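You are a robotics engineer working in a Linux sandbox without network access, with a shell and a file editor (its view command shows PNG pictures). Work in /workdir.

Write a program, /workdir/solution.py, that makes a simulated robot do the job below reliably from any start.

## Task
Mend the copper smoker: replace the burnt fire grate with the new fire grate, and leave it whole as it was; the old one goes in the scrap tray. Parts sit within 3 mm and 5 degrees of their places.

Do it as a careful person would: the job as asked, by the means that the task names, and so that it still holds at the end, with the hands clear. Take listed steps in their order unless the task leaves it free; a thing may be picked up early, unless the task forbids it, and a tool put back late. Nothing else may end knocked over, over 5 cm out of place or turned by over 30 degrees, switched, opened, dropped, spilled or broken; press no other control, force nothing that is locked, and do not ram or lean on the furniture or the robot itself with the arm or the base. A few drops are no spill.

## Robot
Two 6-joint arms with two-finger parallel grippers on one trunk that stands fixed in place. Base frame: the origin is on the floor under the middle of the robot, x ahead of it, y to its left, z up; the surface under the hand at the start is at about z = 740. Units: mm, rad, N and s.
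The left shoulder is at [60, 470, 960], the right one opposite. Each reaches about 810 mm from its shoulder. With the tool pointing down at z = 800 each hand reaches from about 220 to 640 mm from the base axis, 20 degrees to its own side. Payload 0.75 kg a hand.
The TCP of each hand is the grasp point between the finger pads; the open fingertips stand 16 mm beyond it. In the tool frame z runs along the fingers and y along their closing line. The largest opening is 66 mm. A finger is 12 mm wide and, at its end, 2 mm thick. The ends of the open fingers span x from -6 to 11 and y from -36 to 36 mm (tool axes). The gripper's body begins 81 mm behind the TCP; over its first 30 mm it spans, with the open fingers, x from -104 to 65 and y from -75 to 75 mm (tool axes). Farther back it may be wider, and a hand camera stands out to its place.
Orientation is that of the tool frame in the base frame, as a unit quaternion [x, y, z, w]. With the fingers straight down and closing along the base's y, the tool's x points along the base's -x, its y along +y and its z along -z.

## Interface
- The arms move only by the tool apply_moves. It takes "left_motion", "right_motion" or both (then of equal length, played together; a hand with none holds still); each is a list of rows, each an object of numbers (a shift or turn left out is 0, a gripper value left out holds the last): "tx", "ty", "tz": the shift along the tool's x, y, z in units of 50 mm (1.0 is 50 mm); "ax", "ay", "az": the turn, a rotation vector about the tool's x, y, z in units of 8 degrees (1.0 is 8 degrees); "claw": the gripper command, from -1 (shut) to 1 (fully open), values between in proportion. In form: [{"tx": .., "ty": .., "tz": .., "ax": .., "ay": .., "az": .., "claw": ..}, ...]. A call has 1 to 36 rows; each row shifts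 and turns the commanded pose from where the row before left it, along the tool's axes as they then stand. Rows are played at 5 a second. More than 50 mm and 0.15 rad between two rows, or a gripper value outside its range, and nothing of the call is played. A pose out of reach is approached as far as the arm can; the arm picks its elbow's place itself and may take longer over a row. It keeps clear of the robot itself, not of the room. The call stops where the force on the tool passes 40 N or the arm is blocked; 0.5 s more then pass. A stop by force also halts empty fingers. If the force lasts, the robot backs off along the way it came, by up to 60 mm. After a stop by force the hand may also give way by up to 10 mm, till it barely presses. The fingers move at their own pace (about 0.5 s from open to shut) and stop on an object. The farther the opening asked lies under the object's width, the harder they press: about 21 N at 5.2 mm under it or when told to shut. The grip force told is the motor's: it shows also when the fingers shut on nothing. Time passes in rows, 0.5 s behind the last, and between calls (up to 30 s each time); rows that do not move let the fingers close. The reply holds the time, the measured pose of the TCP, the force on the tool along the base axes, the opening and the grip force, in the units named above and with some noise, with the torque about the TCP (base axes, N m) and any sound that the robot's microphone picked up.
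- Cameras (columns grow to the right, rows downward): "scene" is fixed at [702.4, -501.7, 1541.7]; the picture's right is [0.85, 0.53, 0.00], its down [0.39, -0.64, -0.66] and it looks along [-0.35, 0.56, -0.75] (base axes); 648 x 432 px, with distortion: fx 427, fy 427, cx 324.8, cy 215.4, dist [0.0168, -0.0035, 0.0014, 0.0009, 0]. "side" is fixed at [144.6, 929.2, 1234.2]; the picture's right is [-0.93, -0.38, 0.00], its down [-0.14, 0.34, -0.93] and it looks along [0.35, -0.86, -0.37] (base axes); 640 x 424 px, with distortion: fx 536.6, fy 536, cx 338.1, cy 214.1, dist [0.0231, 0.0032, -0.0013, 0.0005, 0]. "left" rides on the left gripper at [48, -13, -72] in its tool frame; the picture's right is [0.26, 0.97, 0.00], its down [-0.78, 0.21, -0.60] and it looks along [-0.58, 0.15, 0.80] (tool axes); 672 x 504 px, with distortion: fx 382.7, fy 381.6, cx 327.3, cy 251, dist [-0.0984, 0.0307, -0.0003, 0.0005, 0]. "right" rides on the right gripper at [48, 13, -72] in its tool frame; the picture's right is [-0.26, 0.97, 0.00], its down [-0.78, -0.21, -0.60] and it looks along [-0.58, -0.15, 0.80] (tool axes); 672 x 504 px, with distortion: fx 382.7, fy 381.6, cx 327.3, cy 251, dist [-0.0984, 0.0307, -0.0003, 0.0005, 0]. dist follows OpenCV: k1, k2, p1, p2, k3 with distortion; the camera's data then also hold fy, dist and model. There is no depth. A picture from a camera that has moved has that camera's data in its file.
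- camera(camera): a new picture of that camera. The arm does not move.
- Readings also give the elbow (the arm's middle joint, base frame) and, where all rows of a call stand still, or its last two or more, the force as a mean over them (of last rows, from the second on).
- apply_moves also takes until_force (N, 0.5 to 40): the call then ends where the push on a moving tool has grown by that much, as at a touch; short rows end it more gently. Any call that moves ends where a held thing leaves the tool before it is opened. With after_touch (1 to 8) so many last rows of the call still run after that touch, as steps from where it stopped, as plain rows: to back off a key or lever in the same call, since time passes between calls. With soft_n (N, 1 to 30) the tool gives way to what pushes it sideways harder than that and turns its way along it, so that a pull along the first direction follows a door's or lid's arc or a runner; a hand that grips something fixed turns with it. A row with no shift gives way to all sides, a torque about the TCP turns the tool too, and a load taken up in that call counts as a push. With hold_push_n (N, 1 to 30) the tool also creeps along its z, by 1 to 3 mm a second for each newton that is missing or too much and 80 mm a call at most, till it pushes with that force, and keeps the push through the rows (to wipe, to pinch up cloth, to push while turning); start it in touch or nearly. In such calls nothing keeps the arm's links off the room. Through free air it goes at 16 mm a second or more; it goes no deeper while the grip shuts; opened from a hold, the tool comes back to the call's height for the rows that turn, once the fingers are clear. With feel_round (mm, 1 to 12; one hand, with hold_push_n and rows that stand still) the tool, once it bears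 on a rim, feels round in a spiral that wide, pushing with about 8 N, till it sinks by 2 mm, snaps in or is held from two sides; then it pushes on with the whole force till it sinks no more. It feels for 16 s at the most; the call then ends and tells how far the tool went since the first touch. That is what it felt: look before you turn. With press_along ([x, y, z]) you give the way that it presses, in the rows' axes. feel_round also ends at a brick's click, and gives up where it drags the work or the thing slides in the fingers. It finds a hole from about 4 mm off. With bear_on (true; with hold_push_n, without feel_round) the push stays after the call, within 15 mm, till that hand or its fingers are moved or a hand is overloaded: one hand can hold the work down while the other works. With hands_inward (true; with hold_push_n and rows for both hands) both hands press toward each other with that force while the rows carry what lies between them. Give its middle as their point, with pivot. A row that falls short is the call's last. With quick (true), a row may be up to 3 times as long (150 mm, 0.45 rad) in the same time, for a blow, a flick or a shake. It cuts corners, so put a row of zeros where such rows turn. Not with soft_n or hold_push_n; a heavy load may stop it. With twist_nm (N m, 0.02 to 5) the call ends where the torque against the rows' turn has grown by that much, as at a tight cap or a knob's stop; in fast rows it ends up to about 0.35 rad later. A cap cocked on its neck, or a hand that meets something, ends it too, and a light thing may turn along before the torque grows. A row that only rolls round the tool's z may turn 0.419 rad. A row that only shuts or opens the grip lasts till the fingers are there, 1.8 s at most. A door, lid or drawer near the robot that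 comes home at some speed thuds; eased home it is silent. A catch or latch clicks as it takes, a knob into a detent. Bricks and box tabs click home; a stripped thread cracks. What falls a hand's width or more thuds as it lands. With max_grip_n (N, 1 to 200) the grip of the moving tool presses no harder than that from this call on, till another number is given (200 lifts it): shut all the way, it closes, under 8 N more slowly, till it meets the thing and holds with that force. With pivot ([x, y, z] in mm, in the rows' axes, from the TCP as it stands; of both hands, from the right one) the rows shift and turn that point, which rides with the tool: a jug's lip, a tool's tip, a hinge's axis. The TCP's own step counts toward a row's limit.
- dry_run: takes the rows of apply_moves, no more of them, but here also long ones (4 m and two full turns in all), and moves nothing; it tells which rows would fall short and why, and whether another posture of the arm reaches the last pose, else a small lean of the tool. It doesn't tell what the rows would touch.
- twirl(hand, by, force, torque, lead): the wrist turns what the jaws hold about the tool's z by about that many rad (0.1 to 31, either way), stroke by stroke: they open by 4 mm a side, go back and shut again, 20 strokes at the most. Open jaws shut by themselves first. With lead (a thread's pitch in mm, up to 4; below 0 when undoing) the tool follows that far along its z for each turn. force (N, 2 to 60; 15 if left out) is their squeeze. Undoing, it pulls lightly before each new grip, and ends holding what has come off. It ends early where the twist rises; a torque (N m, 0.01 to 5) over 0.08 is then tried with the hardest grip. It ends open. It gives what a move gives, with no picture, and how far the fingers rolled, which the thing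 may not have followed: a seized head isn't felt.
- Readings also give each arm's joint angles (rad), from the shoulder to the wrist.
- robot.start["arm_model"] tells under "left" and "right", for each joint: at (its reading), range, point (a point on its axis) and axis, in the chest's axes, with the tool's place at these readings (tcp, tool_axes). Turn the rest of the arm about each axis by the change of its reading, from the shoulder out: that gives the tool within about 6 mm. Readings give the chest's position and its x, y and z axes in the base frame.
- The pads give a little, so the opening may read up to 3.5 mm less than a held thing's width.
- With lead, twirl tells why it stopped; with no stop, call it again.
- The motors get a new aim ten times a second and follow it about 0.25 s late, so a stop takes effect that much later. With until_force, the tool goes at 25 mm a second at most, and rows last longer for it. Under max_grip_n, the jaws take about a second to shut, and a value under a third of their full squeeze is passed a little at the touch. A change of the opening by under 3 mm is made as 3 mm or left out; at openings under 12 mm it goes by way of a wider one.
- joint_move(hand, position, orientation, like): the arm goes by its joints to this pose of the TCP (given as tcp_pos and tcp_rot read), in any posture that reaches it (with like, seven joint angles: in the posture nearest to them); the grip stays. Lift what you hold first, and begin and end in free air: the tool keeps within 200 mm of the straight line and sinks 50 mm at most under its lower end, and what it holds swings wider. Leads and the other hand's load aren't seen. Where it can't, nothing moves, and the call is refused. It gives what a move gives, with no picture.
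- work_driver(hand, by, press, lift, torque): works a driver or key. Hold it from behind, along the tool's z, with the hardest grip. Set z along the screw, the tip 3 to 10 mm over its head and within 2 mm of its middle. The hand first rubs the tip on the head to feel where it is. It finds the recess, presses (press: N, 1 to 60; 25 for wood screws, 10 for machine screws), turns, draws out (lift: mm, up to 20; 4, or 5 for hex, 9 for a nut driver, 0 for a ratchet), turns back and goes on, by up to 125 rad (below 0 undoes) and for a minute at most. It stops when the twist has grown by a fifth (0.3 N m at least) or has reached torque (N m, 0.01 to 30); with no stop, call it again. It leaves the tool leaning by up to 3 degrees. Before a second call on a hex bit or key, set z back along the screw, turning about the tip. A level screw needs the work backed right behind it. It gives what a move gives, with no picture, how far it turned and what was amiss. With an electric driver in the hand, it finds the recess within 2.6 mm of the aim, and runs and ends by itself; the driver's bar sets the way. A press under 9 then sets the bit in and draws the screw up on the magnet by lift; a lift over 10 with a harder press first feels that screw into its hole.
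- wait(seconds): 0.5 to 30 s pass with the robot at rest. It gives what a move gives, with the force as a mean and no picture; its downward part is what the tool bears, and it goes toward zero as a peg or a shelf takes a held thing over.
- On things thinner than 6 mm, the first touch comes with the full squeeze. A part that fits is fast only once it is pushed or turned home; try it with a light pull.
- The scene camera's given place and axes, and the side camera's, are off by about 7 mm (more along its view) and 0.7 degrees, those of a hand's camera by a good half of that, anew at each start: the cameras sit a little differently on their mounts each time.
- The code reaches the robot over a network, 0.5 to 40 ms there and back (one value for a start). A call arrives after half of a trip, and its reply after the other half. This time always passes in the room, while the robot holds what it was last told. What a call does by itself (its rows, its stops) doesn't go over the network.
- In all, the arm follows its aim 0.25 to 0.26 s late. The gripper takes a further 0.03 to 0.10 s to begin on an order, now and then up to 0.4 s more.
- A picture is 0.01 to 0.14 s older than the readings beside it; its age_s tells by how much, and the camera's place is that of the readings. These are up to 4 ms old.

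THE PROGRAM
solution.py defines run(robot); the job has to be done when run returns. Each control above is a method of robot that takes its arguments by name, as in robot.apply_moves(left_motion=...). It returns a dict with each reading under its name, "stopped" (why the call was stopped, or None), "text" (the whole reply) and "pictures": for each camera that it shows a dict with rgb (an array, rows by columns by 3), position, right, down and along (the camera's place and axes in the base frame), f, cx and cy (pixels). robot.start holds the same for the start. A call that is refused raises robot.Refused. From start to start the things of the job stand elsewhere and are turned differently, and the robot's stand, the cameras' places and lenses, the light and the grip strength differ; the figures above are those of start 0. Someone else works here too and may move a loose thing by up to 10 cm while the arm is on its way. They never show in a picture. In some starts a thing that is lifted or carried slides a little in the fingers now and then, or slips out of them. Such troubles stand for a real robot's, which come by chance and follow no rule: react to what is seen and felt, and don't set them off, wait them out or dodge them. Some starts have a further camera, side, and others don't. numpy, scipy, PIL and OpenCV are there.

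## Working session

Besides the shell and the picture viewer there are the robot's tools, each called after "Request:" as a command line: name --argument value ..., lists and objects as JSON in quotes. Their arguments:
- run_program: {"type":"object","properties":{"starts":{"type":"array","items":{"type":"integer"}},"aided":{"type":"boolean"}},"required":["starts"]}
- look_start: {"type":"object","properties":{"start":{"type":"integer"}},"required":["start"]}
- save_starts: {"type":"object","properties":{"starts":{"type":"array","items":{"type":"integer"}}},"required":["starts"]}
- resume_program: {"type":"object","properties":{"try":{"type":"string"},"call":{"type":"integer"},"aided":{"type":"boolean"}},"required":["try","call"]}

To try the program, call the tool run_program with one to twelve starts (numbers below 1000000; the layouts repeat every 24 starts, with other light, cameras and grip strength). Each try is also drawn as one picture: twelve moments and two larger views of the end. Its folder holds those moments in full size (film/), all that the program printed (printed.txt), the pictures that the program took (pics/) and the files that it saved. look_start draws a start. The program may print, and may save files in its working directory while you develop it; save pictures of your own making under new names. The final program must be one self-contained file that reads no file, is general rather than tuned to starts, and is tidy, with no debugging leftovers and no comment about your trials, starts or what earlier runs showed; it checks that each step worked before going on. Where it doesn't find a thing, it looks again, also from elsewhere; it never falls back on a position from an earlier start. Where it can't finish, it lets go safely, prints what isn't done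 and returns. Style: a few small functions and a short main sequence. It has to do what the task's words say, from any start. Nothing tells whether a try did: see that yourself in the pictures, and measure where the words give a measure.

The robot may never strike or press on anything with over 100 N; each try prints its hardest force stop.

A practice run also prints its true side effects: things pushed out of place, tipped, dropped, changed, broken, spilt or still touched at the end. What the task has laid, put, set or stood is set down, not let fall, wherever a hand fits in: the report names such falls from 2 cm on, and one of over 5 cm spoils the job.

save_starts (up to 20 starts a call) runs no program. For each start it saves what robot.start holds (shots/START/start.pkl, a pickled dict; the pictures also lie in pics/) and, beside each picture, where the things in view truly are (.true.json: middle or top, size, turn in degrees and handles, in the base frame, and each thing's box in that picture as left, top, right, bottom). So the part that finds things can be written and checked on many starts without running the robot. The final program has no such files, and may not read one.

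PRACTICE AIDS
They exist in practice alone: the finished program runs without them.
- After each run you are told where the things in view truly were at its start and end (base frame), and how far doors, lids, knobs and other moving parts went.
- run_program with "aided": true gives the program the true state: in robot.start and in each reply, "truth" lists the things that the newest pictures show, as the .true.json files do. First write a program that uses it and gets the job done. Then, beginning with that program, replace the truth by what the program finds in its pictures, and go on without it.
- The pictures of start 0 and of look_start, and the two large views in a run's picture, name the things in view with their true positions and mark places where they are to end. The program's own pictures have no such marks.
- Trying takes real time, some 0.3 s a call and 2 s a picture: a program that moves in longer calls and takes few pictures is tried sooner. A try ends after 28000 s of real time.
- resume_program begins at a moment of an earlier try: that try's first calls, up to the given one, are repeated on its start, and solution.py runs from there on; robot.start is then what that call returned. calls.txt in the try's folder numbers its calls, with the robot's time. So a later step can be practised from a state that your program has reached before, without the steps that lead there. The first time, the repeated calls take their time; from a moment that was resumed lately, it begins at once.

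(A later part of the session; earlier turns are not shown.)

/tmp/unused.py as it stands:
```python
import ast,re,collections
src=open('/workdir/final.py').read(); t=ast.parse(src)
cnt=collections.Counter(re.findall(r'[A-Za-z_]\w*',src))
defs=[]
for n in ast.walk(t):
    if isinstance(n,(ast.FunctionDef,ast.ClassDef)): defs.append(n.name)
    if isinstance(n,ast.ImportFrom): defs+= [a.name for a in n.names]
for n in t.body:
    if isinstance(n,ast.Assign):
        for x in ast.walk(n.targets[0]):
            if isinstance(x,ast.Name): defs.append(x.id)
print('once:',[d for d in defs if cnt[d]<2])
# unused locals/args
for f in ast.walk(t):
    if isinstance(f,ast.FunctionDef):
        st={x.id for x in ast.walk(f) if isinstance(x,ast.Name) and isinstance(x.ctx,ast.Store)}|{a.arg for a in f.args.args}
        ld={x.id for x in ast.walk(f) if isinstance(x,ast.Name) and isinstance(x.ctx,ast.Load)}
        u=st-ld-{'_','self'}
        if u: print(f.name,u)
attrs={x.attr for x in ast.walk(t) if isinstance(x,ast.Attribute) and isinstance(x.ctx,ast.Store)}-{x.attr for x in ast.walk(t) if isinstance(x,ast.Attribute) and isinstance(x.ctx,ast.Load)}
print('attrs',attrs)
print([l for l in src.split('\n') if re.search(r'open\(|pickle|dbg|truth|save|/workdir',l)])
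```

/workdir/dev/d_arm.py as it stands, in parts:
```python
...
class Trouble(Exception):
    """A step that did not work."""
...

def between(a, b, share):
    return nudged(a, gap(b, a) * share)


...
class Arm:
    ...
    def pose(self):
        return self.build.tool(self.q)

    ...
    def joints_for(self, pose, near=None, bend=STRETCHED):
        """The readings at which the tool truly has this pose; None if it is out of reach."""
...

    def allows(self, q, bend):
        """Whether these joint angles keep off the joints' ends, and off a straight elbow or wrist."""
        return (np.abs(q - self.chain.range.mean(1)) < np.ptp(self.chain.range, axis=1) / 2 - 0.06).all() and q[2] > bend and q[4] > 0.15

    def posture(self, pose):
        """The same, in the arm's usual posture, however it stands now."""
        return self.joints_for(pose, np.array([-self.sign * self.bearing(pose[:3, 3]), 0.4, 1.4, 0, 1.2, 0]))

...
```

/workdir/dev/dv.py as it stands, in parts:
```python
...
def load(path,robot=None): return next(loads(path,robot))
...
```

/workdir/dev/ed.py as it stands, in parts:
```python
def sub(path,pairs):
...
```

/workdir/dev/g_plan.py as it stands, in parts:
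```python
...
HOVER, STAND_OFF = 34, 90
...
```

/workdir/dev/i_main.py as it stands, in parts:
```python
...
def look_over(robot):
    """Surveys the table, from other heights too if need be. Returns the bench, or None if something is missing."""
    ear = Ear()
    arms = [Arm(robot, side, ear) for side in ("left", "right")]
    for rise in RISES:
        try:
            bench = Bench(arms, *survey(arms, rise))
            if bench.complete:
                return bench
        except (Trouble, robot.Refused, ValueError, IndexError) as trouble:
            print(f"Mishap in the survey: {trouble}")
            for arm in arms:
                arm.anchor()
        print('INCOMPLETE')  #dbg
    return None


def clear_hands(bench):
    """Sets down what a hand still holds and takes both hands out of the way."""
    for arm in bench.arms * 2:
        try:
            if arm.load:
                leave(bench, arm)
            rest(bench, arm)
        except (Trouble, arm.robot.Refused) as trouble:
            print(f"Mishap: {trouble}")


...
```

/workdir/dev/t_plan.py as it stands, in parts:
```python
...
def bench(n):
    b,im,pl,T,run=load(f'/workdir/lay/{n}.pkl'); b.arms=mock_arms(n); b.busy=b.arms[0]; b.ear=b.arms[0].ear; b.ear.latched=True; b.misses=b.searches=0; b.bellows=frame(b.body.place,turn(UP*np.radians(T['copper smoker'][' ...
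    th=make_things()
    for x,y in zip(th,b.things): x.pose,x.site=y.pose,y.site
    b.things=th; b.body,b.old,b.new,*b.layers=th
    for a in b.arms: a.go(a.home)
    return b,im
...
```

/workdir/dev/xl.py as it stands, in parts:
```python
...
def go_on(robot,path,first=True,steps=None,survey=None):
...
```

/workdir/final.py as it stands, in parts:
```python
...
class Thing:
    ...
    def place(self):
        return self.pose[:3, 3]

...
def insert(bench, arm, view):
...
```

```bash
cd /workdir && cat > solution.py <<'E'
import sys; sys.path.insert(0,'/workdir/dev')
from xl import *
def run(robot): go_on(robot,'/workdir/runs/076_start101/ck188.pkl',first=False,survey='076_start101')
E
rm -rf dev_bak7; cp -r dev dev_bak7; df -h /workdir | tail -1
```

```text
/dev/vda        252G   12G   71G  14% /
```

Request:
resume_program --try "076_start101" --call 187

```text
start 101: the program ran to its end; ended at 1131 s after 386 calls; force stops 0; side effects: none; picture: runs/078_start101/film.png
truly, at the start (base frame, mm): copper smoker middle [342.0, 122.0, 807.0], turned -51.0 degrees; new fire grate middle [500.0, 194.0, 810.0], turned -69.0 degrees; fuel cartridge middle [320.0, 148.0, 829.0], turned -51.0 degrees; spark screen middle [320.0, 148.0, 898.0], turned -51.0 degrees; smoker funnel top middle [320.0, 148.0, 905.0], turned -51.0 degrees; scrap tray top [538.0, -242.0, 744.0], turned -118.0 degrees; scrap tray middle [538.0, -242.0, 757.0], turned -118.0 degrees
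truly, at the end (base frame, mm): copper smoker middle [340.0, 124.0, 807.0], turned -50.0 degrees; new fire grate middle [318.0, 150.0, 814.0], turned -96.0 degrees; fuel cartridge middle [318.0, 151.0, 829.0], turned -51.0 degrees; spark screen middle [317.0, 150.0, 898.0], turned -47.0 degrees; smoker funnel top middle [318.0, 150.0, 905.0], turned -50.0 degrees; burnt fire grate middle [542.0, -246.0, 814.0], turned 8.0 degrees; scrap tray top [538.0, -242.0, 744.0], turned -118.0 degrees; smoker leaflet middle [604.0, 492.0, 873.0], turned -87.0 degrees; scrap tray middle [538.0, -242.0, 757.0], turned -118.0 degrees
Mishap: the burnt grate is not where it was
  !! 371 stopped in row 8 (left hand): the held thing left the tool; the commanded pose is now the measured one {} []
SLIP new grate [498. 189. 781.] 818.6
Mishap: the new grate slipped out of the fingers
Done: the smoker is whole, with its new grate, and the burnt one is in the tray.
```

View /workdir/runs/078_start101/film.png

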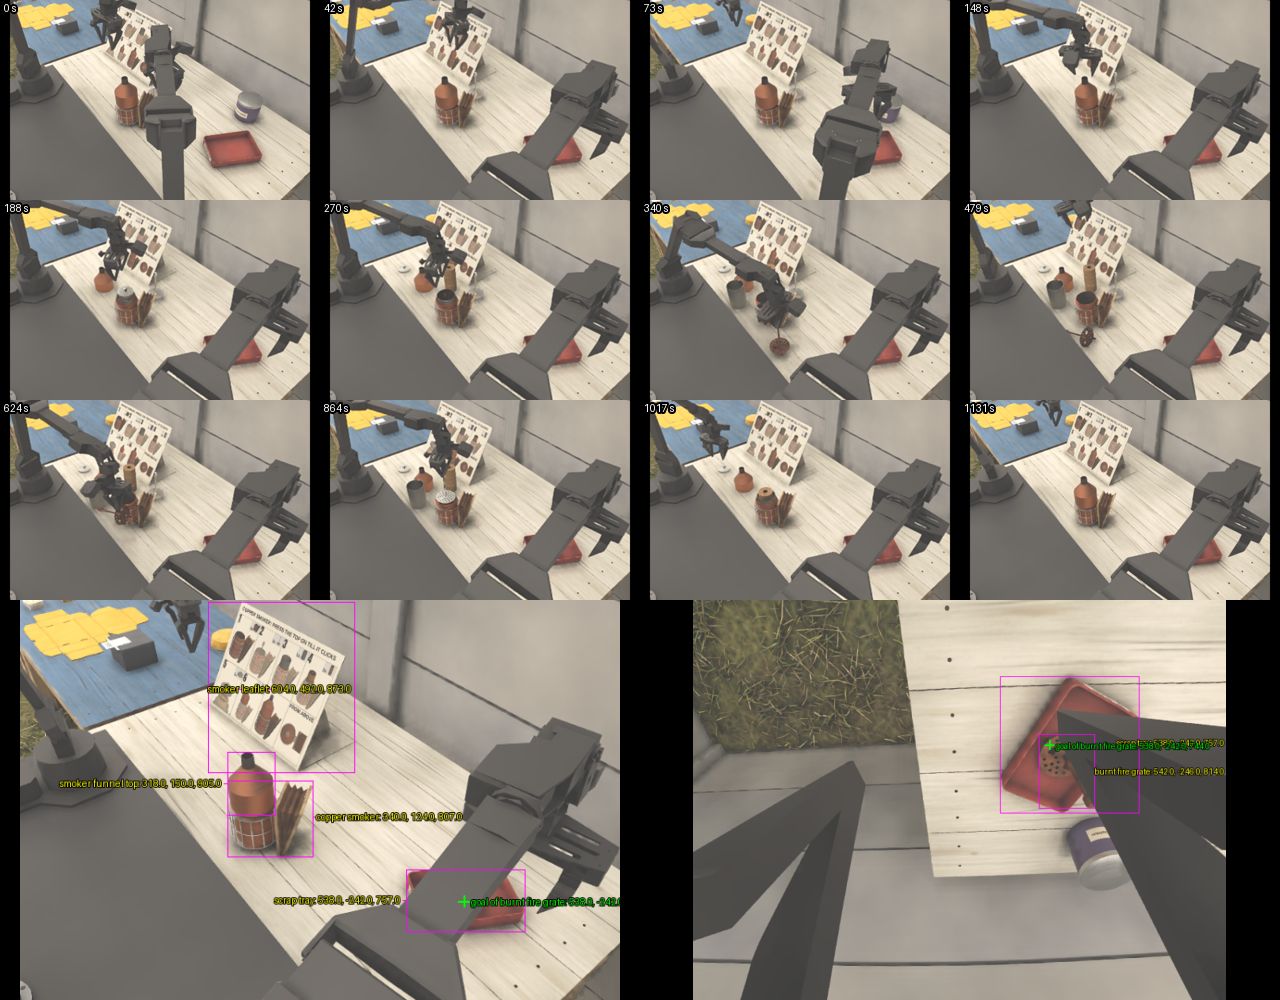

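```bash
cd /workdir; python3 dev/build.py && cp final.py solution.py && cp final.py final_079.py && grep -n "dbg\|import dv\|dv\.\|open(\|pickle\|truth" solution.py; python3 -c "import ast;ast.parse(open('solution.py').read())"
```

```text
1760 lines 89841 bytes; longest 150
```

Request:
run_program --starts '[106,107,108,109,110,111,112,113]'

```text
start 106: the program ran to its end; ended at 1236 s after 643 calls; force stops 0; side effects: none; picture: runs/079_start106/film.png
truly, at the start (base frame, mm): copper smoker middle [526.0, 95.0, 807.0], turned -11.0 degrees; new fire grate middle [310.0, -28.0, 810.0], turned -52.0 degrees; smoker funnel top middle [493.0, 102.0, 905.0], turned -11.0 degrees; scrap tray top [447.0, -269.0, 744.0], turned -95.0 degrees; scrap tray middle [447.0, -269.0, 757.0], turned -95.0 degrees
truly, at the end (base frame, mm): copper smoker middle [526.0, 96.0, 807.0], turned -12.0 degrees; new fire grate middle [493.0, 104.0, 814.0], turned -29.0 degrees; spark screen middle [493.0, 102.0, 898.0], turned 38.0 degrees; smoker funnel top middle [493.0, 103.0, 905.0], turned -114.0 degrees; burnt fire grate middle [451.0, -268.0, 814.0], turned -49.0 degrees; scrap tray top [447.0, -269.0, 744.0], turned -95.0 degrees; scrap tray middle [447.0, -269.0, 757.0], turned -95.0 degrees; smoker leaflet middle [697.0, 406.0, 873.0], turned -96.0 degrees
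Mishap: the left arm cannot reach [499.  99. 952.]
Mishap: the funnel top slipped out of the fingers
Mishap: the funnel top is not where it was
Done: the smoker is whole, with its new grate, and the burnt one is in the tray.

start 107: the program ran to its end; ended at 788 s after 429 calls; force stops 0; side effects: none; picture: runs/079_start107/film.png
truly, at the start (base frame, mm): copper smoker middle [468.0, 89.0, 807.0], turned -23.0 degrees; new fire grate middle [460.0, -55.0, 810.0], turned -13.0 degrees; smoker funnel top middle [437.0, 102.0, 905.0], turned -23.0 degrees; scrap tray top [414.0, -223.0, 744.0], turned -75.0 degrees; scrap tray middle [414.0, -223.0, 757.0], turned -75.0 degrees; smoker leaflet middle [589.0, 505.0, 873.0], turned -107.0 degrees
truly, at the end (base frame, mm): copper smoker middle [466.0, 90.0, 807.0], turned -22.0 degrees; new fire grate middle [435.0, 104.0, 814.0], turned 27.0 degrees; fuel cartridge middle [435.0, 104.0, 829.0], turned -23.0 degrees; spark screen middle [435.0, 103.0, 898.0], turned -28.0 degrees; smoker funnel top middle [435.0, 103.0, 905.0], turned -23.0 degrees; burnt fire grate middle [418.0, -224.0, 814.0], turned -81.0 degrees; scrap tray top [414.0, -223.0, 744.0], turned -75.0 degrees; smoker leaflet middle [589.0, 505.0, 873.0], turned -107.0 degrees; scrap tray middle [414.0, -223.0, 757.0], turned -75.0 degrees
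Mishap: the burnt grate slipped out of the fingers
Done: the smoker is whole, with its new grate, and the burnt one is in the tray.

start 108: the program ran to its end; ended at 1006 s after 580 calls; force stops 0; side effects: none; picture: runs/079_start108/film.png
truly, at the start (base frame, mm): copper smoker middle [445.0, 57.0, 807.0], turned -49.0 degrees; new fire grate middle [615.0, 24.0, 810.0], turned 158.0 degrees; smoker funnel top middle [423.0, 82.0, 905.0], turned -49.0 degrees; scrap tray top [510.0, -170.0, 744.0], turned -114.0 degrees; scrap tray middle [510.0, -170.0, 757.0], turned -114.0 degrees
truly, at the end (base frame, mm): copper smoker middle [440.0, 62.0, 807.0], turned -50.0 degrees; new fire grate middle [419.0, 87.0, 814.0], turned 156.0 degrees; fuel cartridge middle [418.0, 88.0, 829.0], turned -59.0 degrees; spark screen middle [418.0, 88.0, 898.0], turned -51.0 degrees; smoker funnel top middle [418.0, 88.0, 905.0], turned -49.0 degrees; burnt fire grate middle [516.0, -169.0, 814.0], turned -77.0 degrees; scrap tray top [510.0, -170.0, 744.0], turned -114.0 degrees
Mishap: the new grate slipped out of the fingers
Done: the smoker is whole, with its new grate, and the burnt one is in the tray.

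start 109: the program ran to its end; ended at 698 s after 357 calls; force stops 0; side effects: none; picture: runs/079_start109/film.png
truly, at the start (base frame, mm): copper smoker middle [369.0, 215.0, 807.0], turned -23.0 degrees; new fire grate middle [359.0, -7.0, 810.0], turned 26.0 degrees; smoker funnel top middle [338.0, 228.0, 905.0], turned -23.0 degrees; scrap tray top [477.0, -265.0, 744.0], turned -106.0 degrees; scrap tray middle [477.0, -265.0, 757.0], turned -106.0 degrees; smoker leaflet middle [686.0, 265.0, 873.0], turned -81.0 degrees
truly, at the end (base frame, mm): copper smoker middle [366.0, 221.0, 807.0], turned -22.0 degrees; new fire grate middle [336.0, 233.0, 814.0], turned 42.0 degrees; fuel cartridge middle [336.0, 233.0, 829.0], turned -22.0 degrees; spark screen middle [335.0, 233.0, 898.0], turned -23.0 degrees; smoker funnel top middle [335.0, 233.0, 905.0], turned -23.0 degrees; burnt fire grate middle [482.0, -267.0, 814.0], turned -90.0 degrees; scrap tray top [477.0, -265.0, 744.0], turned -106.0 degrees; scrap tray middle [477.0, -265.0, 757.0], turned -106.0 degrees; smoker leaflet middle [686.0, 265.0, 873.0], turned -81.0 degrees
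Done: the smoker is whole, with its new grate, and the burnt one is in the tray.

start 110: the program ran to its end; ended at 778 s after 425 calls; force stops 0; side effects: none; picture: runs/079_start110/film.png
truly, at the start (base frame, mm): copper smoker middle [442.0, 125.0, 807.0], turned 25.0 degrees; new fire grate middle [391.0, -102.0, 810.0], turned 66.0 degrees; smoker funnel top middle [412.0, 110.0, 905.0], turned 25.0 degrees; scrap tray top [496.0, -255.0, 744.0], turned -86.0 degrees; scrap tray middle [496.0, -255.0, 757.0], turned -86.0 degrees
truly, at the end (base frame, mm): copper smoker middle [436.0, 124.0, 807.0], turned 26.0 degrees; new fire grate middle [405.0, 109.0, 814.0], turned 106.0 degrees; fuel cartridge middle [405.0, 109.0, 829.0], turned 27.0 degrees; spark screen middle [405.0, 109.0, 898.0], turned 27.0 degrees; smoker funnel top middle [406.0, 109.0, 905.0], turned 26.0 degrees; burnt fire grate middle [498.0, -252.0, 814.0], turned -34.0 degrees; scrap tray top [496.0, -255.0, 744.0], turned -86.0 degrees; scrap tray middle [496.0, -255.0, 757.0], turned -86.0 degrees; smoker leaflet middle [690.0, 435.0, 873.0], turned -89.0 degrees
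Done: the smoker is whole, with its new grate, and the burnt one is in the tray.

start 111: the program ran to its end; ended at 893 s after 518 calls; force stops 0; side effects: none; picture: runs/079_start111/film.png
truly, at the start (base frame, mm): copper smoker middle [428.0, 56.0, 807.0], turned 15.0 degrees; new fire grate middle [534.0, -170.0, 810.0], turned 17.0 degrees; smoker funnel top middle [396.0, 48.0, 905.0], turned 15.0 degrees; scrap tray top [446.0, -405.0, 744.0], turned -93.0 degrees; smoker leaflet middle [681.0, 301.0, 873.0], turned -81.0 degrees
truly, at the end (base frame, mm): copper smoker middle [427.0, 57.0, 807.0], turned 14.0 degrees; new fire grate middle [394.0, 48.0, 814.0], turned 56.0 degrees; fuel cartridge middle [394.0, 48.0, 829.0], turned 15.0 degrees; spark screen middle [395.0, 49.0, 898.0], turned 18.0 degrees; smoker funnel top middle [395.0, 49.0, 905.0], turned 15.0 degrees; burnt fire grate middle [447.0, -406.0, 814.0], turned -57.0 degrees; scrap tray top [446.0, -405.0, 744.0], turned -93.0 degrees; scrap tray middle [446.0, -405.0, 757.0], turned -93.0 degrees; smoker leaflet middle [681.0, 301.0, 873.0], turned -81.0 degrees
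Mishap: the new grate is no longer under the hand
Mishap: the new grate has been moved
Done: the smoker is whole, with its new grate, and the burnt one is in the tray.

start 112: the program ran to its end; ended at 834 s after 472 calls; force stops 0; side effects: none; picture: runs/079_start112/film.png
truly, at the start (base frame, mm): copper smoker middle [454.0, 116.0, 807.0], turned -16.0 degrees; new fire grate middle [573.0, -72.0, 810.0], turned -171.0 degrees; smoker funnel top middle [422.0, 125.0, 905.0], turned -16.0 degrees; scrap tray top [422.0, -335.0, 744.0], turned -62.0 degrees; scrap tray middle [422.0, -335.0, 757.0], turned -62.0 degrees
truly, at the end (base frame, mm): copper smoker middle [452.0, 117.0, 807.0], turned -16.0 degrees; new fire grate middle [419.0, 126.0, 814.0], turned -136.0 degrees; fuel cartridge middle [420.0, 127.0, 829.0], turned -16.0 degrees; spark screen middle [420.0, 126.0, 898.0], turned -16.0 degrees; smoker funnel top middle [420.0, 126.0, 905.0], turned -20.0 degrees; burnt fire grate middle [423.0, -336.0, 814.0], turned -89.0 degrees; scrap tray top [422.0, -335.0, 744.0], turned -62.0 degrees; scrap tray middle [422.0, -335.0, 757.0], turned -62.0 degrees
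Mishap: the burnt grate slipped out of the fingers
Mishap: the burnt grate slipped out of the fingers
Done: the smoker is whole, with its new grate, and the burnt one is in the tray.

start 113: the program ran to its end; ended at 685 s after 379 calls; force stops 0; side effects: none; picture: runs/079_start113/film.png
truly, at the start (base frame, mm): copper smoker middle [372.0, 154.0, 807.0], turned -5.0 degrees; new fire grate middle [252.0, -3.0, 810.0], turned 174.0 degrees; spark screen middle [339.0, 157.0, 898.0], turned -5.0 degrees; smoker funnel top middle [339.0, 157.0, 905.0], turned -5.0 degrees; scrap tray top [387.0, -143.0, 744.0], turned -94.0 degrees; scrap tray middle [387.0, -143.0, 757.0], turned -94.0 degrees
truly, at the end (base frame, mm): copper smoker middle [371.0, 155.0, 807.0], turned -5.0 degrees; new fire grate middle [338.0, 159.0, 814.0], turned -166.0 degrees; fuel cartridge middle [338.0, 158.0, 829.0], turned -4.0 degrees; spark screen middle [338.0, 157.0, 898.0], turned -5.0 degrees; smoker funnel top middle [338.0, 158.0, 905.0], turned -5.0 degrees; burnt fire grate middle [388.0, -142.0, 814.0], turned -25.0 degrees; scrap tray top [387.0, -143.0, 744.0], turned -94.0 degrees; smoker leaflet middle [527.0, 553.0, 873.0], turned -100.0 degrees; scrap tray middle [387.0, -143.0, 757.0], turned -94.0 degrees
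Done: the smoker is whole, with its new grate, and the burnt one is in the tray.
```

```bash
cd /workdir; cat > /tmp/off.py <<'E'
import re,sys,numpy as np
E
cat runs/079_start106/printed.txt; grep -n "" runs/079_start106/calls.txt | sed -n 50,75p | cut -c1-220; grep -n -i "stop\|pop\|snap\|thud" runs/079_start106/calls.txt | cut -c1-220 | head -30
```

```text
Mishap: the left arm cannot reach [499.  99. 952.]
Mishap: the funnel top slipped out of the fingers
Mishap: the funnel top is not where it was
Done: the smoker is whole, with its new grate, and the burnt one is in the tray.
50:50 99.1 s camera
51:51 103.7 s apply_moves
52:52 103.7 s camera
53:53 137.2 s apply_moves
54:54 142.1 s apply_moves
55:55 142.1 s camera
56:56 144.4 s apply_moves
57:57 144.4 s camera
58:58 146.1 s apply_moves
59:59 148.2 s apply_moves
60:60 149.2 s apply_moves
61:61 150.1 s apply_moves
62:62 151.0 s apply_moves
63:63 151.9 s apply_moves
64:64 153.7 s apply_moves
65:65 157.0 s apply_moves
66:66 157.1 s camera
67:67 164.6 s apply_moves
68:68 164.7 s camera
69:69 166.9 s apply_moves
70:70 168.8 s apply_moves
71:71 170.5 s apply_moves
72:72 171.5 s apply_moves
73:73 173.8 s apply_moves
74:74 176.0 s apply_moves
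75:75 177.7 s apply_moves
```

View /workdir/runs/079_start106/film.png

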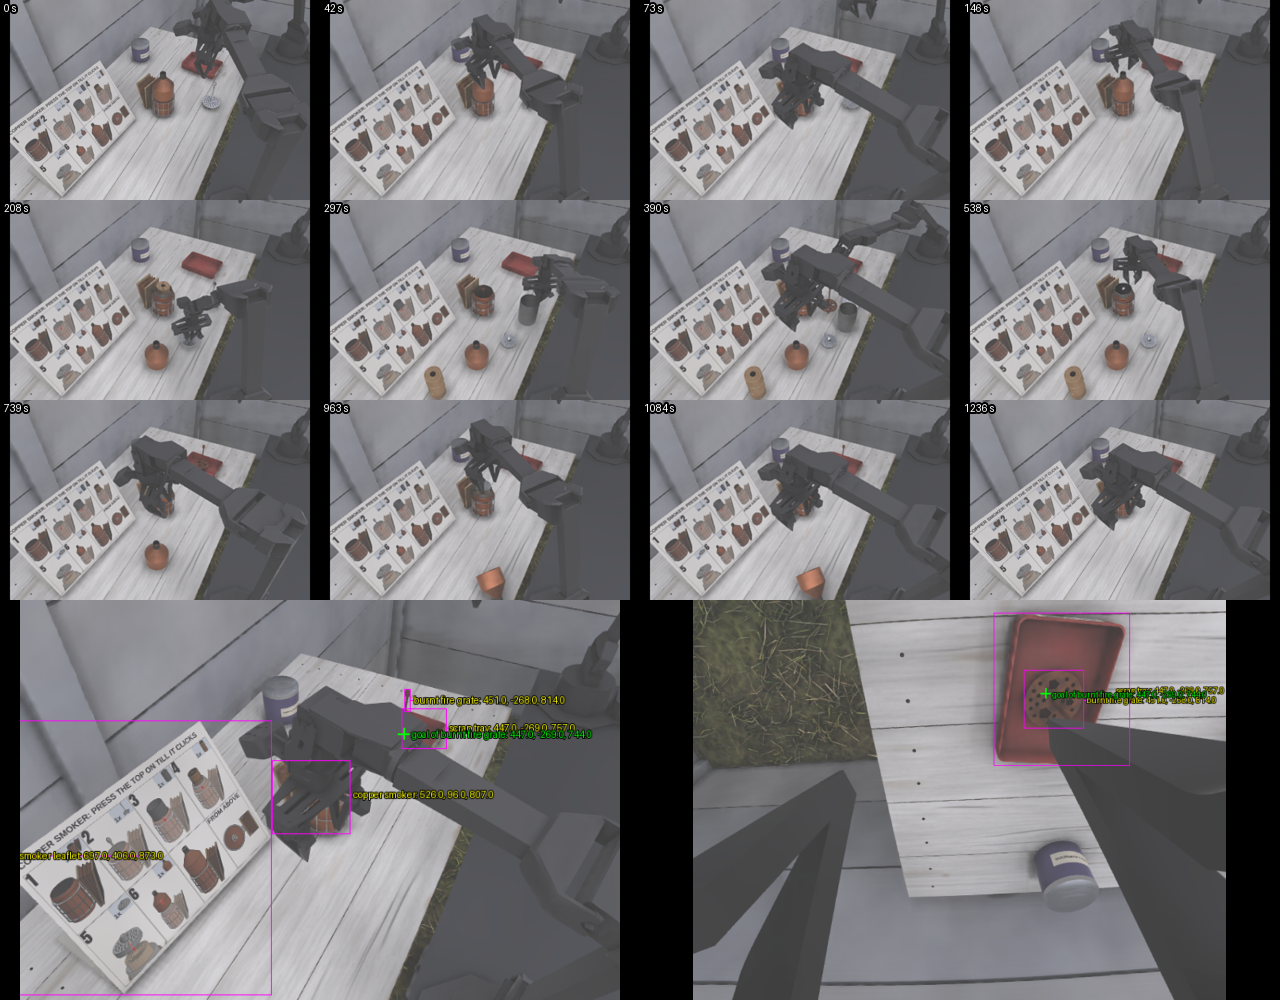

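```bash
cd /workdir && awk '$2>745 && $2<900' runs/079_start106/calls.txt | awk '{printf "%s:%s:%s  ",$1,$2,substr($4,1,1)}'; echo; ls runs/079_start106/pics | grep png | tail -75 | tr '\n' ' '; sed -n '/^def press_home/,/^def let_go/p' dev/h_job.py
```

```text
400:748.9:a  401:748.9:c  402:751.8:a  403:751.9:c  404:757.0:a  405:757.0:c  406:759.4:a  407:759.5:c  408:764.2:a  409:764.3:c  410:767.8:a  411:767.8:c  412:771.8:a  413:771.8:c  414:776.4:a  415:776.4:c  416:780.3:a  417:780.4:c  418:781.9:a  419:781.9:c  420:784.1:a  421:784.1:c  422:786.4:a  423:786.5:c  424:792.1:a  425:795.4:a  426:795.4:c  427:799.0:a  428:799.0:c  429:801.9:a  430:802.0:c  431:807.9:a  432:807.9:c  433:811.9:a  434:811.9:c  435:814.9:a  436:814.9:c  437:820.1:a  438:820.1:c  439:822.4:a  440:822.5:c  441:827.2:a  442:827.2:c  443:830.8:a  444:830.8:c  445:834.5:a  446:834.6:c  447:839.1:a  448:839.1:c  449:843.1:a  450:843.1:c  451:844.7:a  452:844.7:c  453:846.8:a  454:846.9:c  455:849.2:a  456:849.2:c  457:866.6:a  458:872.2:a  459:872.2:c  460:877.1:a  461:877.1:c  462:879.2:a  463:879.2:c  464:880.8:a  465:883.4:a  466:884.3:a  467:885.2:a  468:886.2:a  469:887.1:a  470:888.6:a  471:890.8:a  472:892.7:a  473:892.8:c  474:894.8:a  475:897.2:a  476:899.4:a  
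466_left.png 468_left.png 471_right.png 473_right.png 475_right.png 477_right.png 479_right.png 481_right.png 483_right.png 486_right.png 488_right.png 490_right.png 492_right.png 494_right.png 496_right.png 498_right.png 500_right.png 502_right.png 506_left.png 508_left.png 510_left.png 520_left.png 527_left.png 529_left.png 531_left.png 534_left.png 536_left.png 538_left.png 540_left.png 545_left.png 547_left.png 549_left.png 551_left.png 553_left.png 555_left.png 557_left.png 559_left.png 562_left.png 564_left.png 566_left.png 568_left.png 570_left.png 572_left.png 574_left.png 576_left.png 579_right.png 581_right.png 583_right.png 585_right.png 587_right.png 590_right.png 592_right.png 594_right.png 596_right.png 598_right.png 600_right.png 602_right.png 604_right.png 606_right.png 608_right.png 610_right.png 615_left.png 617_left.png 633_left.png 635_left.png 644_left.png 652_left.png 654_left.png 656_left.png 666_left.png 669_left.png 672_left.png 675_left.png 684_left.png 695_left.png def press_home(arm, place, heading):
    """Pushes the load straight down, harder and harder, till it snaps in. Says whether it did."""
    for force in np.arange(1, 24, 1.5):
        if arm.ear.latched or arm.force[2] > 32:
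            break
        arm.play([arm.strain(hand_for(arm.hold, place, heading, arm.load.place[2]), -force)], rest=2)
        say(f'press{force}', arm.load, arm.load.pose, arm.width, frame(place), arm)  #dbg
    return arm.ear.latched


def let_go(arm, away=UP):
```

```bash
cd /workdir && awk '$2>600 && $2<760' runs/079_start106/calls.txt | awk '{printf "%s:%s:%s  ",$1,$2,substr($4,1,1)}'; echo; cat > /tmp/cp.py <<'E'
import sys,glob,json
d=sys.argv[1]; a,b=map(int,sys.argv[2:4])
for f in sorted(glob.glob(f'/workdir/runs/{d}/pics/*.json')):
    n=int(f.split('/')[-1].split('_')[0])
    if a<=n<=b and 'true' not in f:
        j=json.load(open(f)); print(f.split('/')[-1][:-5],[round(x) for x in j['position']],end=' | ')
E
python3 /tmp/cp.py 079_start106 300 470
```

```text
310:600.2:a  311:600.2:c  312:601.7:a  313:604.2:a  314:605.2:a  315:607.8:a  316:610.0:a  317:615.3:a  318:615.4:c  319:619.0:a  320:619.0:c  321:623.3:a  322:623.4:c  323:625.5:a  324:625.5:c  325:627.4:a  326:628.3:a  327:629.3:a  328:630.2:a  329:631.1:a  330:632.5:a  331:634.4:a  332:636.5:a  333:637.7:a  334:640.5:a  335:640.5:c  336:644.9:a  337:644.9:c  338:647.0:a  339:647.0:c  340:648.4:a  341:650.3:a  342:652.2:a  343:656.8:a  344:656.8:c  345:658.4:a  346:659.5:a  347:660.5:a  348:662.6:a  349:664.8:a  350:666.5:a  351:666.5:c  352:671.5:a  353:671.5:c  354:673.4:a  355:673.4:c  356:676.7:a  357:679.3:a  358:680.2:a  359:681.1:a  360:682.1:a  361:683.0:a  362:684.5:a  363:686.7:a  364:688.4:a  365:688.4:c  366:692.9:a  367:693.0:c  368:697.6:a  369:697.6:c  370:699.2:a  371:700.9:a  372:700.9:c  373:702.5:a  374:703.5:a  375:704.4:a  376:705.4:a  377:706.3:a  378:708.2:a  379:709.1:a  380:710.7:a  381:710.7:c  382:711.8:a  383:712.7:a  384:714.0:a  385:715.0:a  386:716.9:a  387:718.9:a  388:721.1:a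  389:722.4:a  390:723.1:j  391:729.0:a  392:732.3:a  393:732.4:c  394:735.9:a  395:735.9:c  396:738.9:a  397:738.9:c  398:744.9:a  399:744.9:c  400:748.9:a  401:748.9:c  402:751.8:a  403:751.9:c  404:757.0:a  405:757.0:c  406:759.4:a  407:759.5:c  
303_left [435, 137, 959] | 315_left [437, 144, 1028] | 317_left [392, 499, 1018] | 319_left [402, 502, 968] | 326_left [405, 503, 986] | 330_left [355, 59, 1096] | 332_left [443, 138, 1097] | 334_left [444, 137, 1088] | 339_left [446, 135, 967] | 346_left [438, 144, 1043] | 349_left [437, 145, 1043] | 351_left [442, 141, 994] | 358_left [440, 141, 1088] | 360_left [354, 65, 1093] | 362_left [440, 140, 1091] | 364_left [441, 140, 1084] | 376_left [355, 65, 1095] | 378_left [440, 140, 1092] | 380_left [441, 139, 1081] | 385_left [441, 138, 965] | 393_left [436, 143, 1042] | 395_left [266, 255, 917] | 397_left [284, 240, 880] | 407_left [282, 240, 892] | 409_left [372, 196, 1018] | 411_left [453, 88, 1011] | 415_left [452, 89, 1003] | 424_left [454, 88, 994] | 436_left [332, 497, 1164] | 438_left [379, 463, 1138] | 441_left [339, 334, 1158] | 443_left [377, 322, 1135] | 445_left [239, 215, 1165] | 447_left [261, 140, 1128] | 449_left [214, 133, 1124] | 451_left [369, 188, 1132] | 453_left [379, 219, 1129] | 455_left [262, 320, 1127] | 457_left [396, 372, 1163] | 459_left [253, 264, 1216] | 462_left [222, 159, 1146] | 464_left [245, 104, 1129] | 466_left [275, 180, 1128] | 468_left [216, 252, 1167] | 
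```

```bash
cd /workdir && cat dev/ed.py && grep -n "TABLE + lift - place" dev/g_plan.py && grep -n "def settle" -A24 dev/d_arm.py && grep -n "def mend" -A22 dev/h_job.py dev/i_main.py
```

```text
def sub(path,pairs):
    s=open(path).read()
    for a,b in pairs:
        if isinstance(a,tuple):
            i=s.index(a[0]); j=s.index(a[1],i) if a[1] else len(s); s=s[:i]+b+s[j:]
        else:
            assert a in s,(path,a); s=s.replace(a,b)
    open(path,'w').write(s)
143:                    arm.reaches(shifted(pose, UP * up)) for up in (-10, TABLE + lift - place[2])):
172:    def settle(self, pose, point=(0, 0, 0), within=1.0, tries=4):
173-        """Creeps till a point that rides with the tool is where this pose puts it."""
174-        goal = self.joints_for(pose)
175-        for _ in range(tries):
176-            miss = carry(pose, point) - carry(self.pose, point)
177-            if np.linalg.norm(miss * [1, 1, 0.5]) < within:
178-                break
179-            short, lag, band = goal - self.q, self.aim - self.q, self.friction.band
180-            edge = np.where(short > 0, np.maximum(band[1] - 0.001, lag), np.minimum(band[0] + 0.001, lag))
181-            self.play([np.where(np.abs(short) > 0.001, goal + edge, self.aim)])
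182-
183-    def strain(self, pose, force):
184-        """The aim that pulls up or presses down at this pose: as far past it as the soft joints give under that force."""
185-        q = self.joints_for(pose, bend=0.3)
186-        if q is None:
187-            raise Trouble(f"the {self.side} arm cannot reach {pose[:3, 3].round()}")
188-        give = self.chain.forward(q)[1][2] * force / STIFFNESS
189-        return q + np.where(give > 0, *self.friction.band[::-1]) + give
190-
191-    def grip(self, width, then=(), **options):
192-        """Sets the fingers, and goes on to these aims without a pause."""
193-        self.play([self.aim, *then], claw=np.clip(width / 33 - 1, -1, 1), rest=3, **options)
194-
195-    def look(self):
196-        picture = self.ear.hear(self.robot.camera(camera=self.side))["pictures"][self.side]
dev/h_job.py:461:def mend(bench):
dev/h_job.py-462-    """Does step after step till the smoker is whole again or too much has gone wrong."""
dev/h_job.py-463-    patience, mishap, mishaps = 100, None, Counter()
dev/h_job.py-464-    while patience > 0:
dev/h_job.py-465-        try:
dev/h_job.py-466-            if mishap:
dev/h_job.py-467-                recover(bench, isinstance(mishap, Impasse) or mishaps[str(mishap)] % 3 == 0)
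dev/h_job.py-468-            mishap, step = None, bench.next_step()
dev/h_job.py-469-            if step is None:
dev/h_job.py-470-                return
dev/h_job.py-471-            dv.step(bench)  #dbg
dev/h_job.py-472-            stand_up(bench, step[0]) if step[1] == "upright" else carry_on(bench, *step)
dev/h_job.py-473-        except (Trouble, bench.busy.robot.Refused) as trouble:
dev/h_job.py-474-            print(f"Mishap: {trouble}")
dev/h_job.py-475-            say(f'MISHAP {trouble}', bench.body)  #dbg
dev/h_job.py-476-            mishap = trouble
dev/h_job.py-477-            mishaps[str(mishap)] += 1
dev/h_job.py-478-        patience -= 20 if isinstance(mishap, Impasse) else 3 if mishap else 1
```

```bash
cd /workdir/dev && python3 - <<'E'
from ed import sub
sub('d_arm.py',[
("        goal = self.joints_for(pose)\n        for _ in range(tries):","        goal = self.joints_at(pose)\n        for _ in range(tries):"),
("""        q = self.joints_for(pose, bend=0.3)
        if q is None:
            raise Trouble(f"the {self.side} arm cannot reach {pose[:3, 3].round()}")
        give =""","""        q = self.joints_at(pose)
        give ="""),
("    def allows(self, q, bend):","""    def joints_at(self, pose):
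        \"\"\"The same for a pose close by that has to be reached, if need be with a straighter elbow.\"\"\"
        q = self.joints_for(pose, bend=0.3)
        if q is None:
            raise Trouble(f"the {self.side} arm cannot reach {pose[:3, 3].round()}")
        return q

    def allows(self, q, bend):"""),
('''        """The same, in the arm's usual posture, however it stands now."""''','''        """The readings for this pose in the arm's usual posture, however it stands now."""'''),
("def between(a, b, share):","""# Pictures that show too little to compute with end in one of the latter two.
MISHAPS = (Trouble, ValueError, IndexError)


def between(a, b, share):"""),
])
sub('g_plan.py',[("for up in (-10, TABLE + lift - place[2])):","for up in (-10, max(TABLE + lift - place[2], HOVER + 5))):")])
sub('h_job.py',[("except (Trouble, bench.busy.robot.Refused) as trouble:","except (*MISHAPS, bench.busy.robot.Refused) as trouble:")])
sub('i_main.py',[("except (Trouble, robot.Refused, ValueError, IndexError) as trouble:","except (*MISHAPS, robot.Refused) as trouble:"),
("except (Trouble, arm.robot.Refused) as trouble:","except (*MISHAPS, arm.robot.Refused) as trouble:")])
E
cd ..; (./py dev/t_plan.py m1 0 1 2 3 4 5 6 7 8 9 10 11 > /tmp/p1b.txt 2>&1 &) ; ./py dev/t_plan.py m2 12 13 14 15 16 17 18 19 20 21 22 23 > /tmp/p2b.txt 2>&1; sleep 10; diff <(cat /tmp/p1.txt /tmp/p2.txt | sed 's/ *[0-9.]*$//') <(cat /tmp/p1b.txt /tmp/p2b.txt| sed 's/ *[0-9.]*$//'); cat /tmp/p1b.txt /tmp/p2b.txt | grep -c True; cat dev/t_mc.py dev/t_mc2.py
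```

```text
24
from t_plan import *
import copy
L=[load(f'/workdir/lay/{n}.pkl') for n in range(24)]
def synth(seed):
    r=np.random.default_rng(seed); n=r.integers(24); b,_=bench(n)
    while 1:
        pick=lambda f:f(L[r.integers(24)][0])[:2]+r.normal(0,20,2)
        edge=r.choice([170,200,230,280,330]); s=pick(lambda b:b.body.place); t=pick(lambda b:b.tray[:3,3]); g=pick(lambda b:b.new.place)
        if min(s[0]-85,g[0]-80,t[0]-140)<edge: continue
        b.bellows=frame([*s,TABLE],turn(UP*np.radians(r.uniform(-70,45)))); b.tray=frame([*t,744],turn(UP*r.uniform(-.7,.7)))
        for th in b.things: th.pose=frame([*s,TABLE+th.seat])
        b.new.pose=frame([*g,TABLE]); b.marks=b.marks[:0]
        P=b.posts(b.new)
        if (level(g,P)-P[:,2]).min()>65 and (level(P[:6,None],P[6:12])).min()>100 and level(s,P[6:12]).min()>135: break
    P=b.posts(); bare=(level(CELLS[...,None,:],P)-P[:,2]).min(-1)>4
    bare&=(CELLS[...,0]>edge)&(CELLS[...,0]<edge+520)&(np.abs(CELLS[...,1]-60)<r.uniform(560,700))&~((CELLS[...,0]>edge+340)&(CELLS[...,1]>200))
    b.bare=cv2.distanceTransform(np.uint8(bare),cv2.DIST_L2,5)*CELL
    return b,f'edge {edge} smo {s.round()} {np.degrees(heading_of(b.bellows)):.0f} tray {t.round()} new {g.round()}'
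if __name__=='__main__':
  for seed in range(int(sys.argv[1]),int(sys.argv[2])):
    b,d=synth(seed); t0=time.time(); ok,out=play(b)
    print(seed,ok,len(out.split()),round(time.time()-t0),'' if ok and out.count(':')<14 else d+' '+out,flush=True)
from t_mc import *
for seed in range(int(sys.argv[1]),int(sys.argv[2])):
    b,_=bench(seed%24); r=np.random.default_rng(seed); at=r.integers(0,12); note=[]
    def shake(b,count,th):
        if count!=at: return False
        what='tray' if th is b.old and r.random()<.5 else 'smoker' if b.in_smoker(th.place) or r.random()<.2 else 'part'
        for _ in range(300):
            d=turn(UP*r.uniform(0,7))@[r.uniform(60,100),0,0]; P=b.posts()
            if what=='tray': mine=np.zeros(len(P),bool); mine[6:12]=True
            elif what=='smoker': mine=level(P,b.body.place)<3; mine[:6]=True
            else: mine=level(P,th.place)<3
            Q=P[mine]+np.r_[d,0]; O=P[~mine]
            edge=CELLS[b.bare[:,150:260].max(1).astype(bool)&(b.bare[:,150:260]>8).mean(1).__gt__(.3)][0,0,0]
            if (level(Q[:,None],O)-Q[:,2:3]-O[:,2]).min()>10 and (Q[:,0]-Q[:,2]).min()>edge: break
        else: return False
        if what=='tray': b.tray=shifted(b.tray,d)
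        else:
            for t in (b.stack() if what=='smoker' else [th]): t.pose=shifted(t.pose,d)
        note.append(f'{what} {th.name} {d.round()} -> {Q[-1,:2].round()}'); return True
    ok,out=play(b,shake=shake)
    print(seed,ok,len(out.split()),'' if ok and out.count(':')<15 else f'{note} '+out,flush=True)
```

```bash
cd /workdir && (timeout 500 ./py dev/t_mc.py 0 50 > /tmp/mc1.txt 2>&1 &) ; timeout 500 ./py dev/t_mc2.py 0 72 > /tmp/mc2.txt 2>&1; sleep 5; echo mc1 $(grep -c True /tmp/mc1.txt) $(wc -l < /tmp/mc1.txt); grep -v True /tmp/mc1.txt | cut -c1-260; echo mc2 $(grep -c True /tmp/mc2.txt) $(wc -l < /tmp/mc2.txt); grep -v True /tmp/mc2.txt | cut -c1-300
```

```text
mc1 50 50
mc2 70 72
48 False 17 ['smoker spark screen [-42. -69.   0.] -> [371.  71.]'] fun:l0^202 ~spa:l0^184 fue:l0^174 lin:l0^174 bur:l18^150 bur:r0^64  TROUBLE no arm can carry the new grate to the smoker
63 False 18 ['smoker burnt grate [27. 70.  0.] -> [420. 120.]'] fun:l6^202 spa:l0^184 fue:l0^174 lin:l0^174 bur:l0^150 ~bur:r0^64 new:r12^45 new:l0^150  TROUBLE no arm can carry the liner to the smoker
```

```bash
cd /workdir && cat py; cp dev/t_plan.py /tmp/t_plan_new.py; rm -rf /tmp/old6; cp -r dev_bak6 /tmp/old6; cp dev/t_plan.py /tmp/old6/; P=$(grep -o '/nix[^ ]*python[^ ]*\|python3[^ ]*' py | head -1); for s in 48 63; do PYTHONPATH=/tmp/old6 $P /tmp/old6/t_mc2.py $s $((s+1)) 2>&1 | cut -c1-300; done; grep -h "moved\|no longer" runs/0[6-7]*/printed.txt | sort | uniq -c
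```

```text
#!/bin/bash
PYTHONPATH=$PYTHONPATH:/workdir/dev exec python3 "$@"
Traceback (most recent call last):
  File "/tmp/old6/t_mc2.py", line 1, in <module>
    from t_mc import *
  File "/tmp/old6/t_mc.py", line 1, in <module>
    from t_plan import *
  File "/tmp/old6/t_plan.py", line 2, in <module>
    from g_plan import *
  File "/tmp/old6/g_plan.py", line 2, in <module>
    from f_table import *
  File "/tmp/old6/f_table.py", line 1, in <module>
    from e_part import *
  File "/tmp/old6/e_part.py", line 3, in <module>
    from d_arm import *
  File "/tmp/old6/d_arm.py", line 1, in <module>
    from c_cal import *
  File "/tmp/old6/c_cal.py", line 4, in <module>
    from b_see import *
  File "/tmp/old6/b_see.py", line 2, in <module>
    from a_kin import *
  File "/tmp/old6/a_kin.py", line 1, in <module>
    import cv2
ModuleNotFoundError: No module named 'cv2'
Traceback (most recent call last):
  File "/tmp/old6/t_mc2.py", line 1, in <module>
    from t_mc import *
  File "/tmp/old6/t_mc.py", line 1, in <module>
    from t_plan import *
  File "/tmp/old6/t_plan.py", line 2, in <module>
    from g_plan import *
  File "/tmp/old6/g_plan.py", line 2, in <module>
    from f_table import *
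  File "/tmp/old6/f_table.py", line 1, in <module>
    from e_part import *
  File "/tmp/old6/e_part.py", line 3, in <module>
    from d_arm import *
  File "/tmp/old6/d_arm.py", line 1, in <module>
    from c_cal import *
  File "/tmp/old6/c_cal.py", line 4, in <module>
    from b_see import *
  File "/tmp/old6/b_see.py", line 2, in <module>
    from a_kin import *
  File "/tmp/old6/a_kin.py", line 1, in <module>
    import cv2
ModuleNotFoundError: No module named 'cv2'
      1 Mishap: the burnt grate has been moved
      3 Mishap: the funnel top is no longer under the hand
      3 Mishap: the new grate has been moved
      3 Mishap: the new grate is no longer under the hand
      3 Mishap: the spark screen has been moved
      2 Mishap: the spark screen is no longer under the hand
```

```bash
cd /workdir && for s in 48 63; do PYTHONPATH=$PYTHONPATH:/tmp/old6 python3 /tmp/old6/t_mc2.py $s $((s+1)) 2>&1 | tail -3 | cut -c1-300; done; grep -l "funnel top is no longer" runs/0[6-7]*/printed.txt; grep -l "spark screen has been moved" runs/0[6-7]*/printed.txt
```

```text
48 False 17 ['smoker spark screen [-42. -69.   0.] -> [371.  71.]'] fun:l0^202 ~spa:l0^184 fue:l0^174 lin:l0^174 bur:l18^150 bur:r0^64  TROUBLE no arm can carry the new grate to the smoker
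63 False 18 ['smoker burnt grate [27. 70.  0.] -> [420. 120.]'] fun:l6^202 spa:l0^184 fue:l0^174 lin:l0^174 bur:l0^150 ~bur:r0^64 new:r12^45 new:l0^150  TROUBLE no arm can carry the liner to the smoker
runs/061_start62/printed.txt
runs/064_start88/printed.txt
runs/064_start89/printed.txt
runs/075_start97/printed.txt
```

```bash
cd /workdir && for r in 064_start88 064_start89 075_start97; do echo == $r; cat runs/$r/printed.txt | cut -c1-150; ls runs/$r | head -3; grep -n "MISHAP" -B2 -A3 runs/$r/log.txt 2>/dev/null | cut -c1-170 | head -14; done
```

```text
== 064_start88
Mishap: the spark screen is no longer under the hand
Mishap: the spark screen has been moved
Done: the smoker is whole, with its new grate, and the burnt one is in the tray.
calls.txt
film
film.png
== 064_start89
Mishap: the spark screen is no longer under the hand
Mishap: the spark screen has been moved
Done: the smoker is whole, with its new grate, and the burnt one is in the tray.
calls.txt
film
film.png
== 075_start97
  !! 130 stopped in row 29 (left hand): the held thing left the tool; the commanded pose is now the measured one {} []
SLIP liner [517. 485. 784.] 292.7
Mishap: the liner slipped out of the fingers
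Mishap: the spark screen has been moved
Done: the smoker is whole, with its new grate, and the burnt one is in the tray.
FITS.pkl
LOG.pkl
calls.txt
49-grip lin @427.1 300.3 761.9 d(-1.0 0.5 -2.6) t(0.2 -0.2) 1.50 F(-1.7 1.1 3.2) n126 
50-hold lin @428.0 298.9 898.0 d(0.9 -0.9 2.4) t(-0.0 0.1) 0.89 F(0.2 0.3 -6.6) n129 
51:MISHAP the liner slipped out of the fingers smo
52-rec lin @516.4 485.2 740.5 d(-0.1 -0.1 0.5) t(-0.1 -0.1) 0.70
53-FOUND table lin F(12.2 -0.7 0.0) n136  true None body None me 516.4 485.2 740.5
54-CK 136 smo
--
153-WIDE spa @379.8 695.0 740.8 d(55.1 -29.8 -1.9) t(-0.0 -0.0) 0.57
154-rec spa @383.0 692.6 742.4 d(3.2 -2.4 1.6) t(0.0 -0.0) 0.72
155:MISHAP the spark screen has been moved smo
156-CK 297 smo
157-PLAN left 0 [430. 300. 884.] spa
158-rec spa @383.3 693.1 741.3 d(0.3 0.5 -1.1) t(0.0 -0.0) 0.72
```

```bash
cd /workdir && python3 dev/build.py && cp final.py solution.py && cp final.py final_080.py && python3 /tmp/unused.py && diff final_079.py final_080.py
```

```text
1769 lines 90161 bytes; longest 150
once: []
attrs set()
[]
424a425,428
> # Pictures that show too little to compute with end in one of the latter two.
> MISHAPS = (Trouble, ValueError, IndexError)
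> 
> 
518a523,529
>     def joints_at(self, pose):
>         """The same for a pose close by that has to be reached, if need be with a straighter elbow."""
>         q = self.joints_for(pose, bend=0.3)
>         if q is None:
>             raise Trouble(f"the {self.side} arm cannot reach {pose[:3, 3].round()}")
>         return q
> 
524c535
<         """The same, in the arm's usual posture, however it stands now."""
---
>         """The readings for this pose in the arm's usual posture, however it stands now."""
575c586
<         goal = self.joints_for(pose)
---
>         goal = self.joints_at(pose)
586,588c597
<         q = self.joints_for(pose, bend=0.3)
<         if q is None:
<             raise Trouble(f"the {self.side} arm cannot reach {pose[:3, 3].round()}")
---
>         q = self.joints_at(pose)
1081c1090
<                     arm.reaches(shifted(pose, UP * up)) for up in (-10, TABLE + lift - place[2])):
---
>                     arm.reaches(shifted(pose, UP * up)) for up in (-10, max(TABLE + lift - place[2], HOVER + 5))):
1710c1719
<         except (Trouble, bench.busy.robot.Refused) as trouble:
---
>         except (*MISHAPS, bench.busy.robot.Refused) as trouble:
1728c1737
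<         except (Trouble, robot.Refused, ValueError, IndexError) as trouble:
---
>         except (*MISHAPS, robot.Refused) as trouble:
1742c1751
<         except (Trouble, arm.robot.Refused) as trouble:
---
>         except (*MISHAPS, arm.robot.Refused) as trouble:
```

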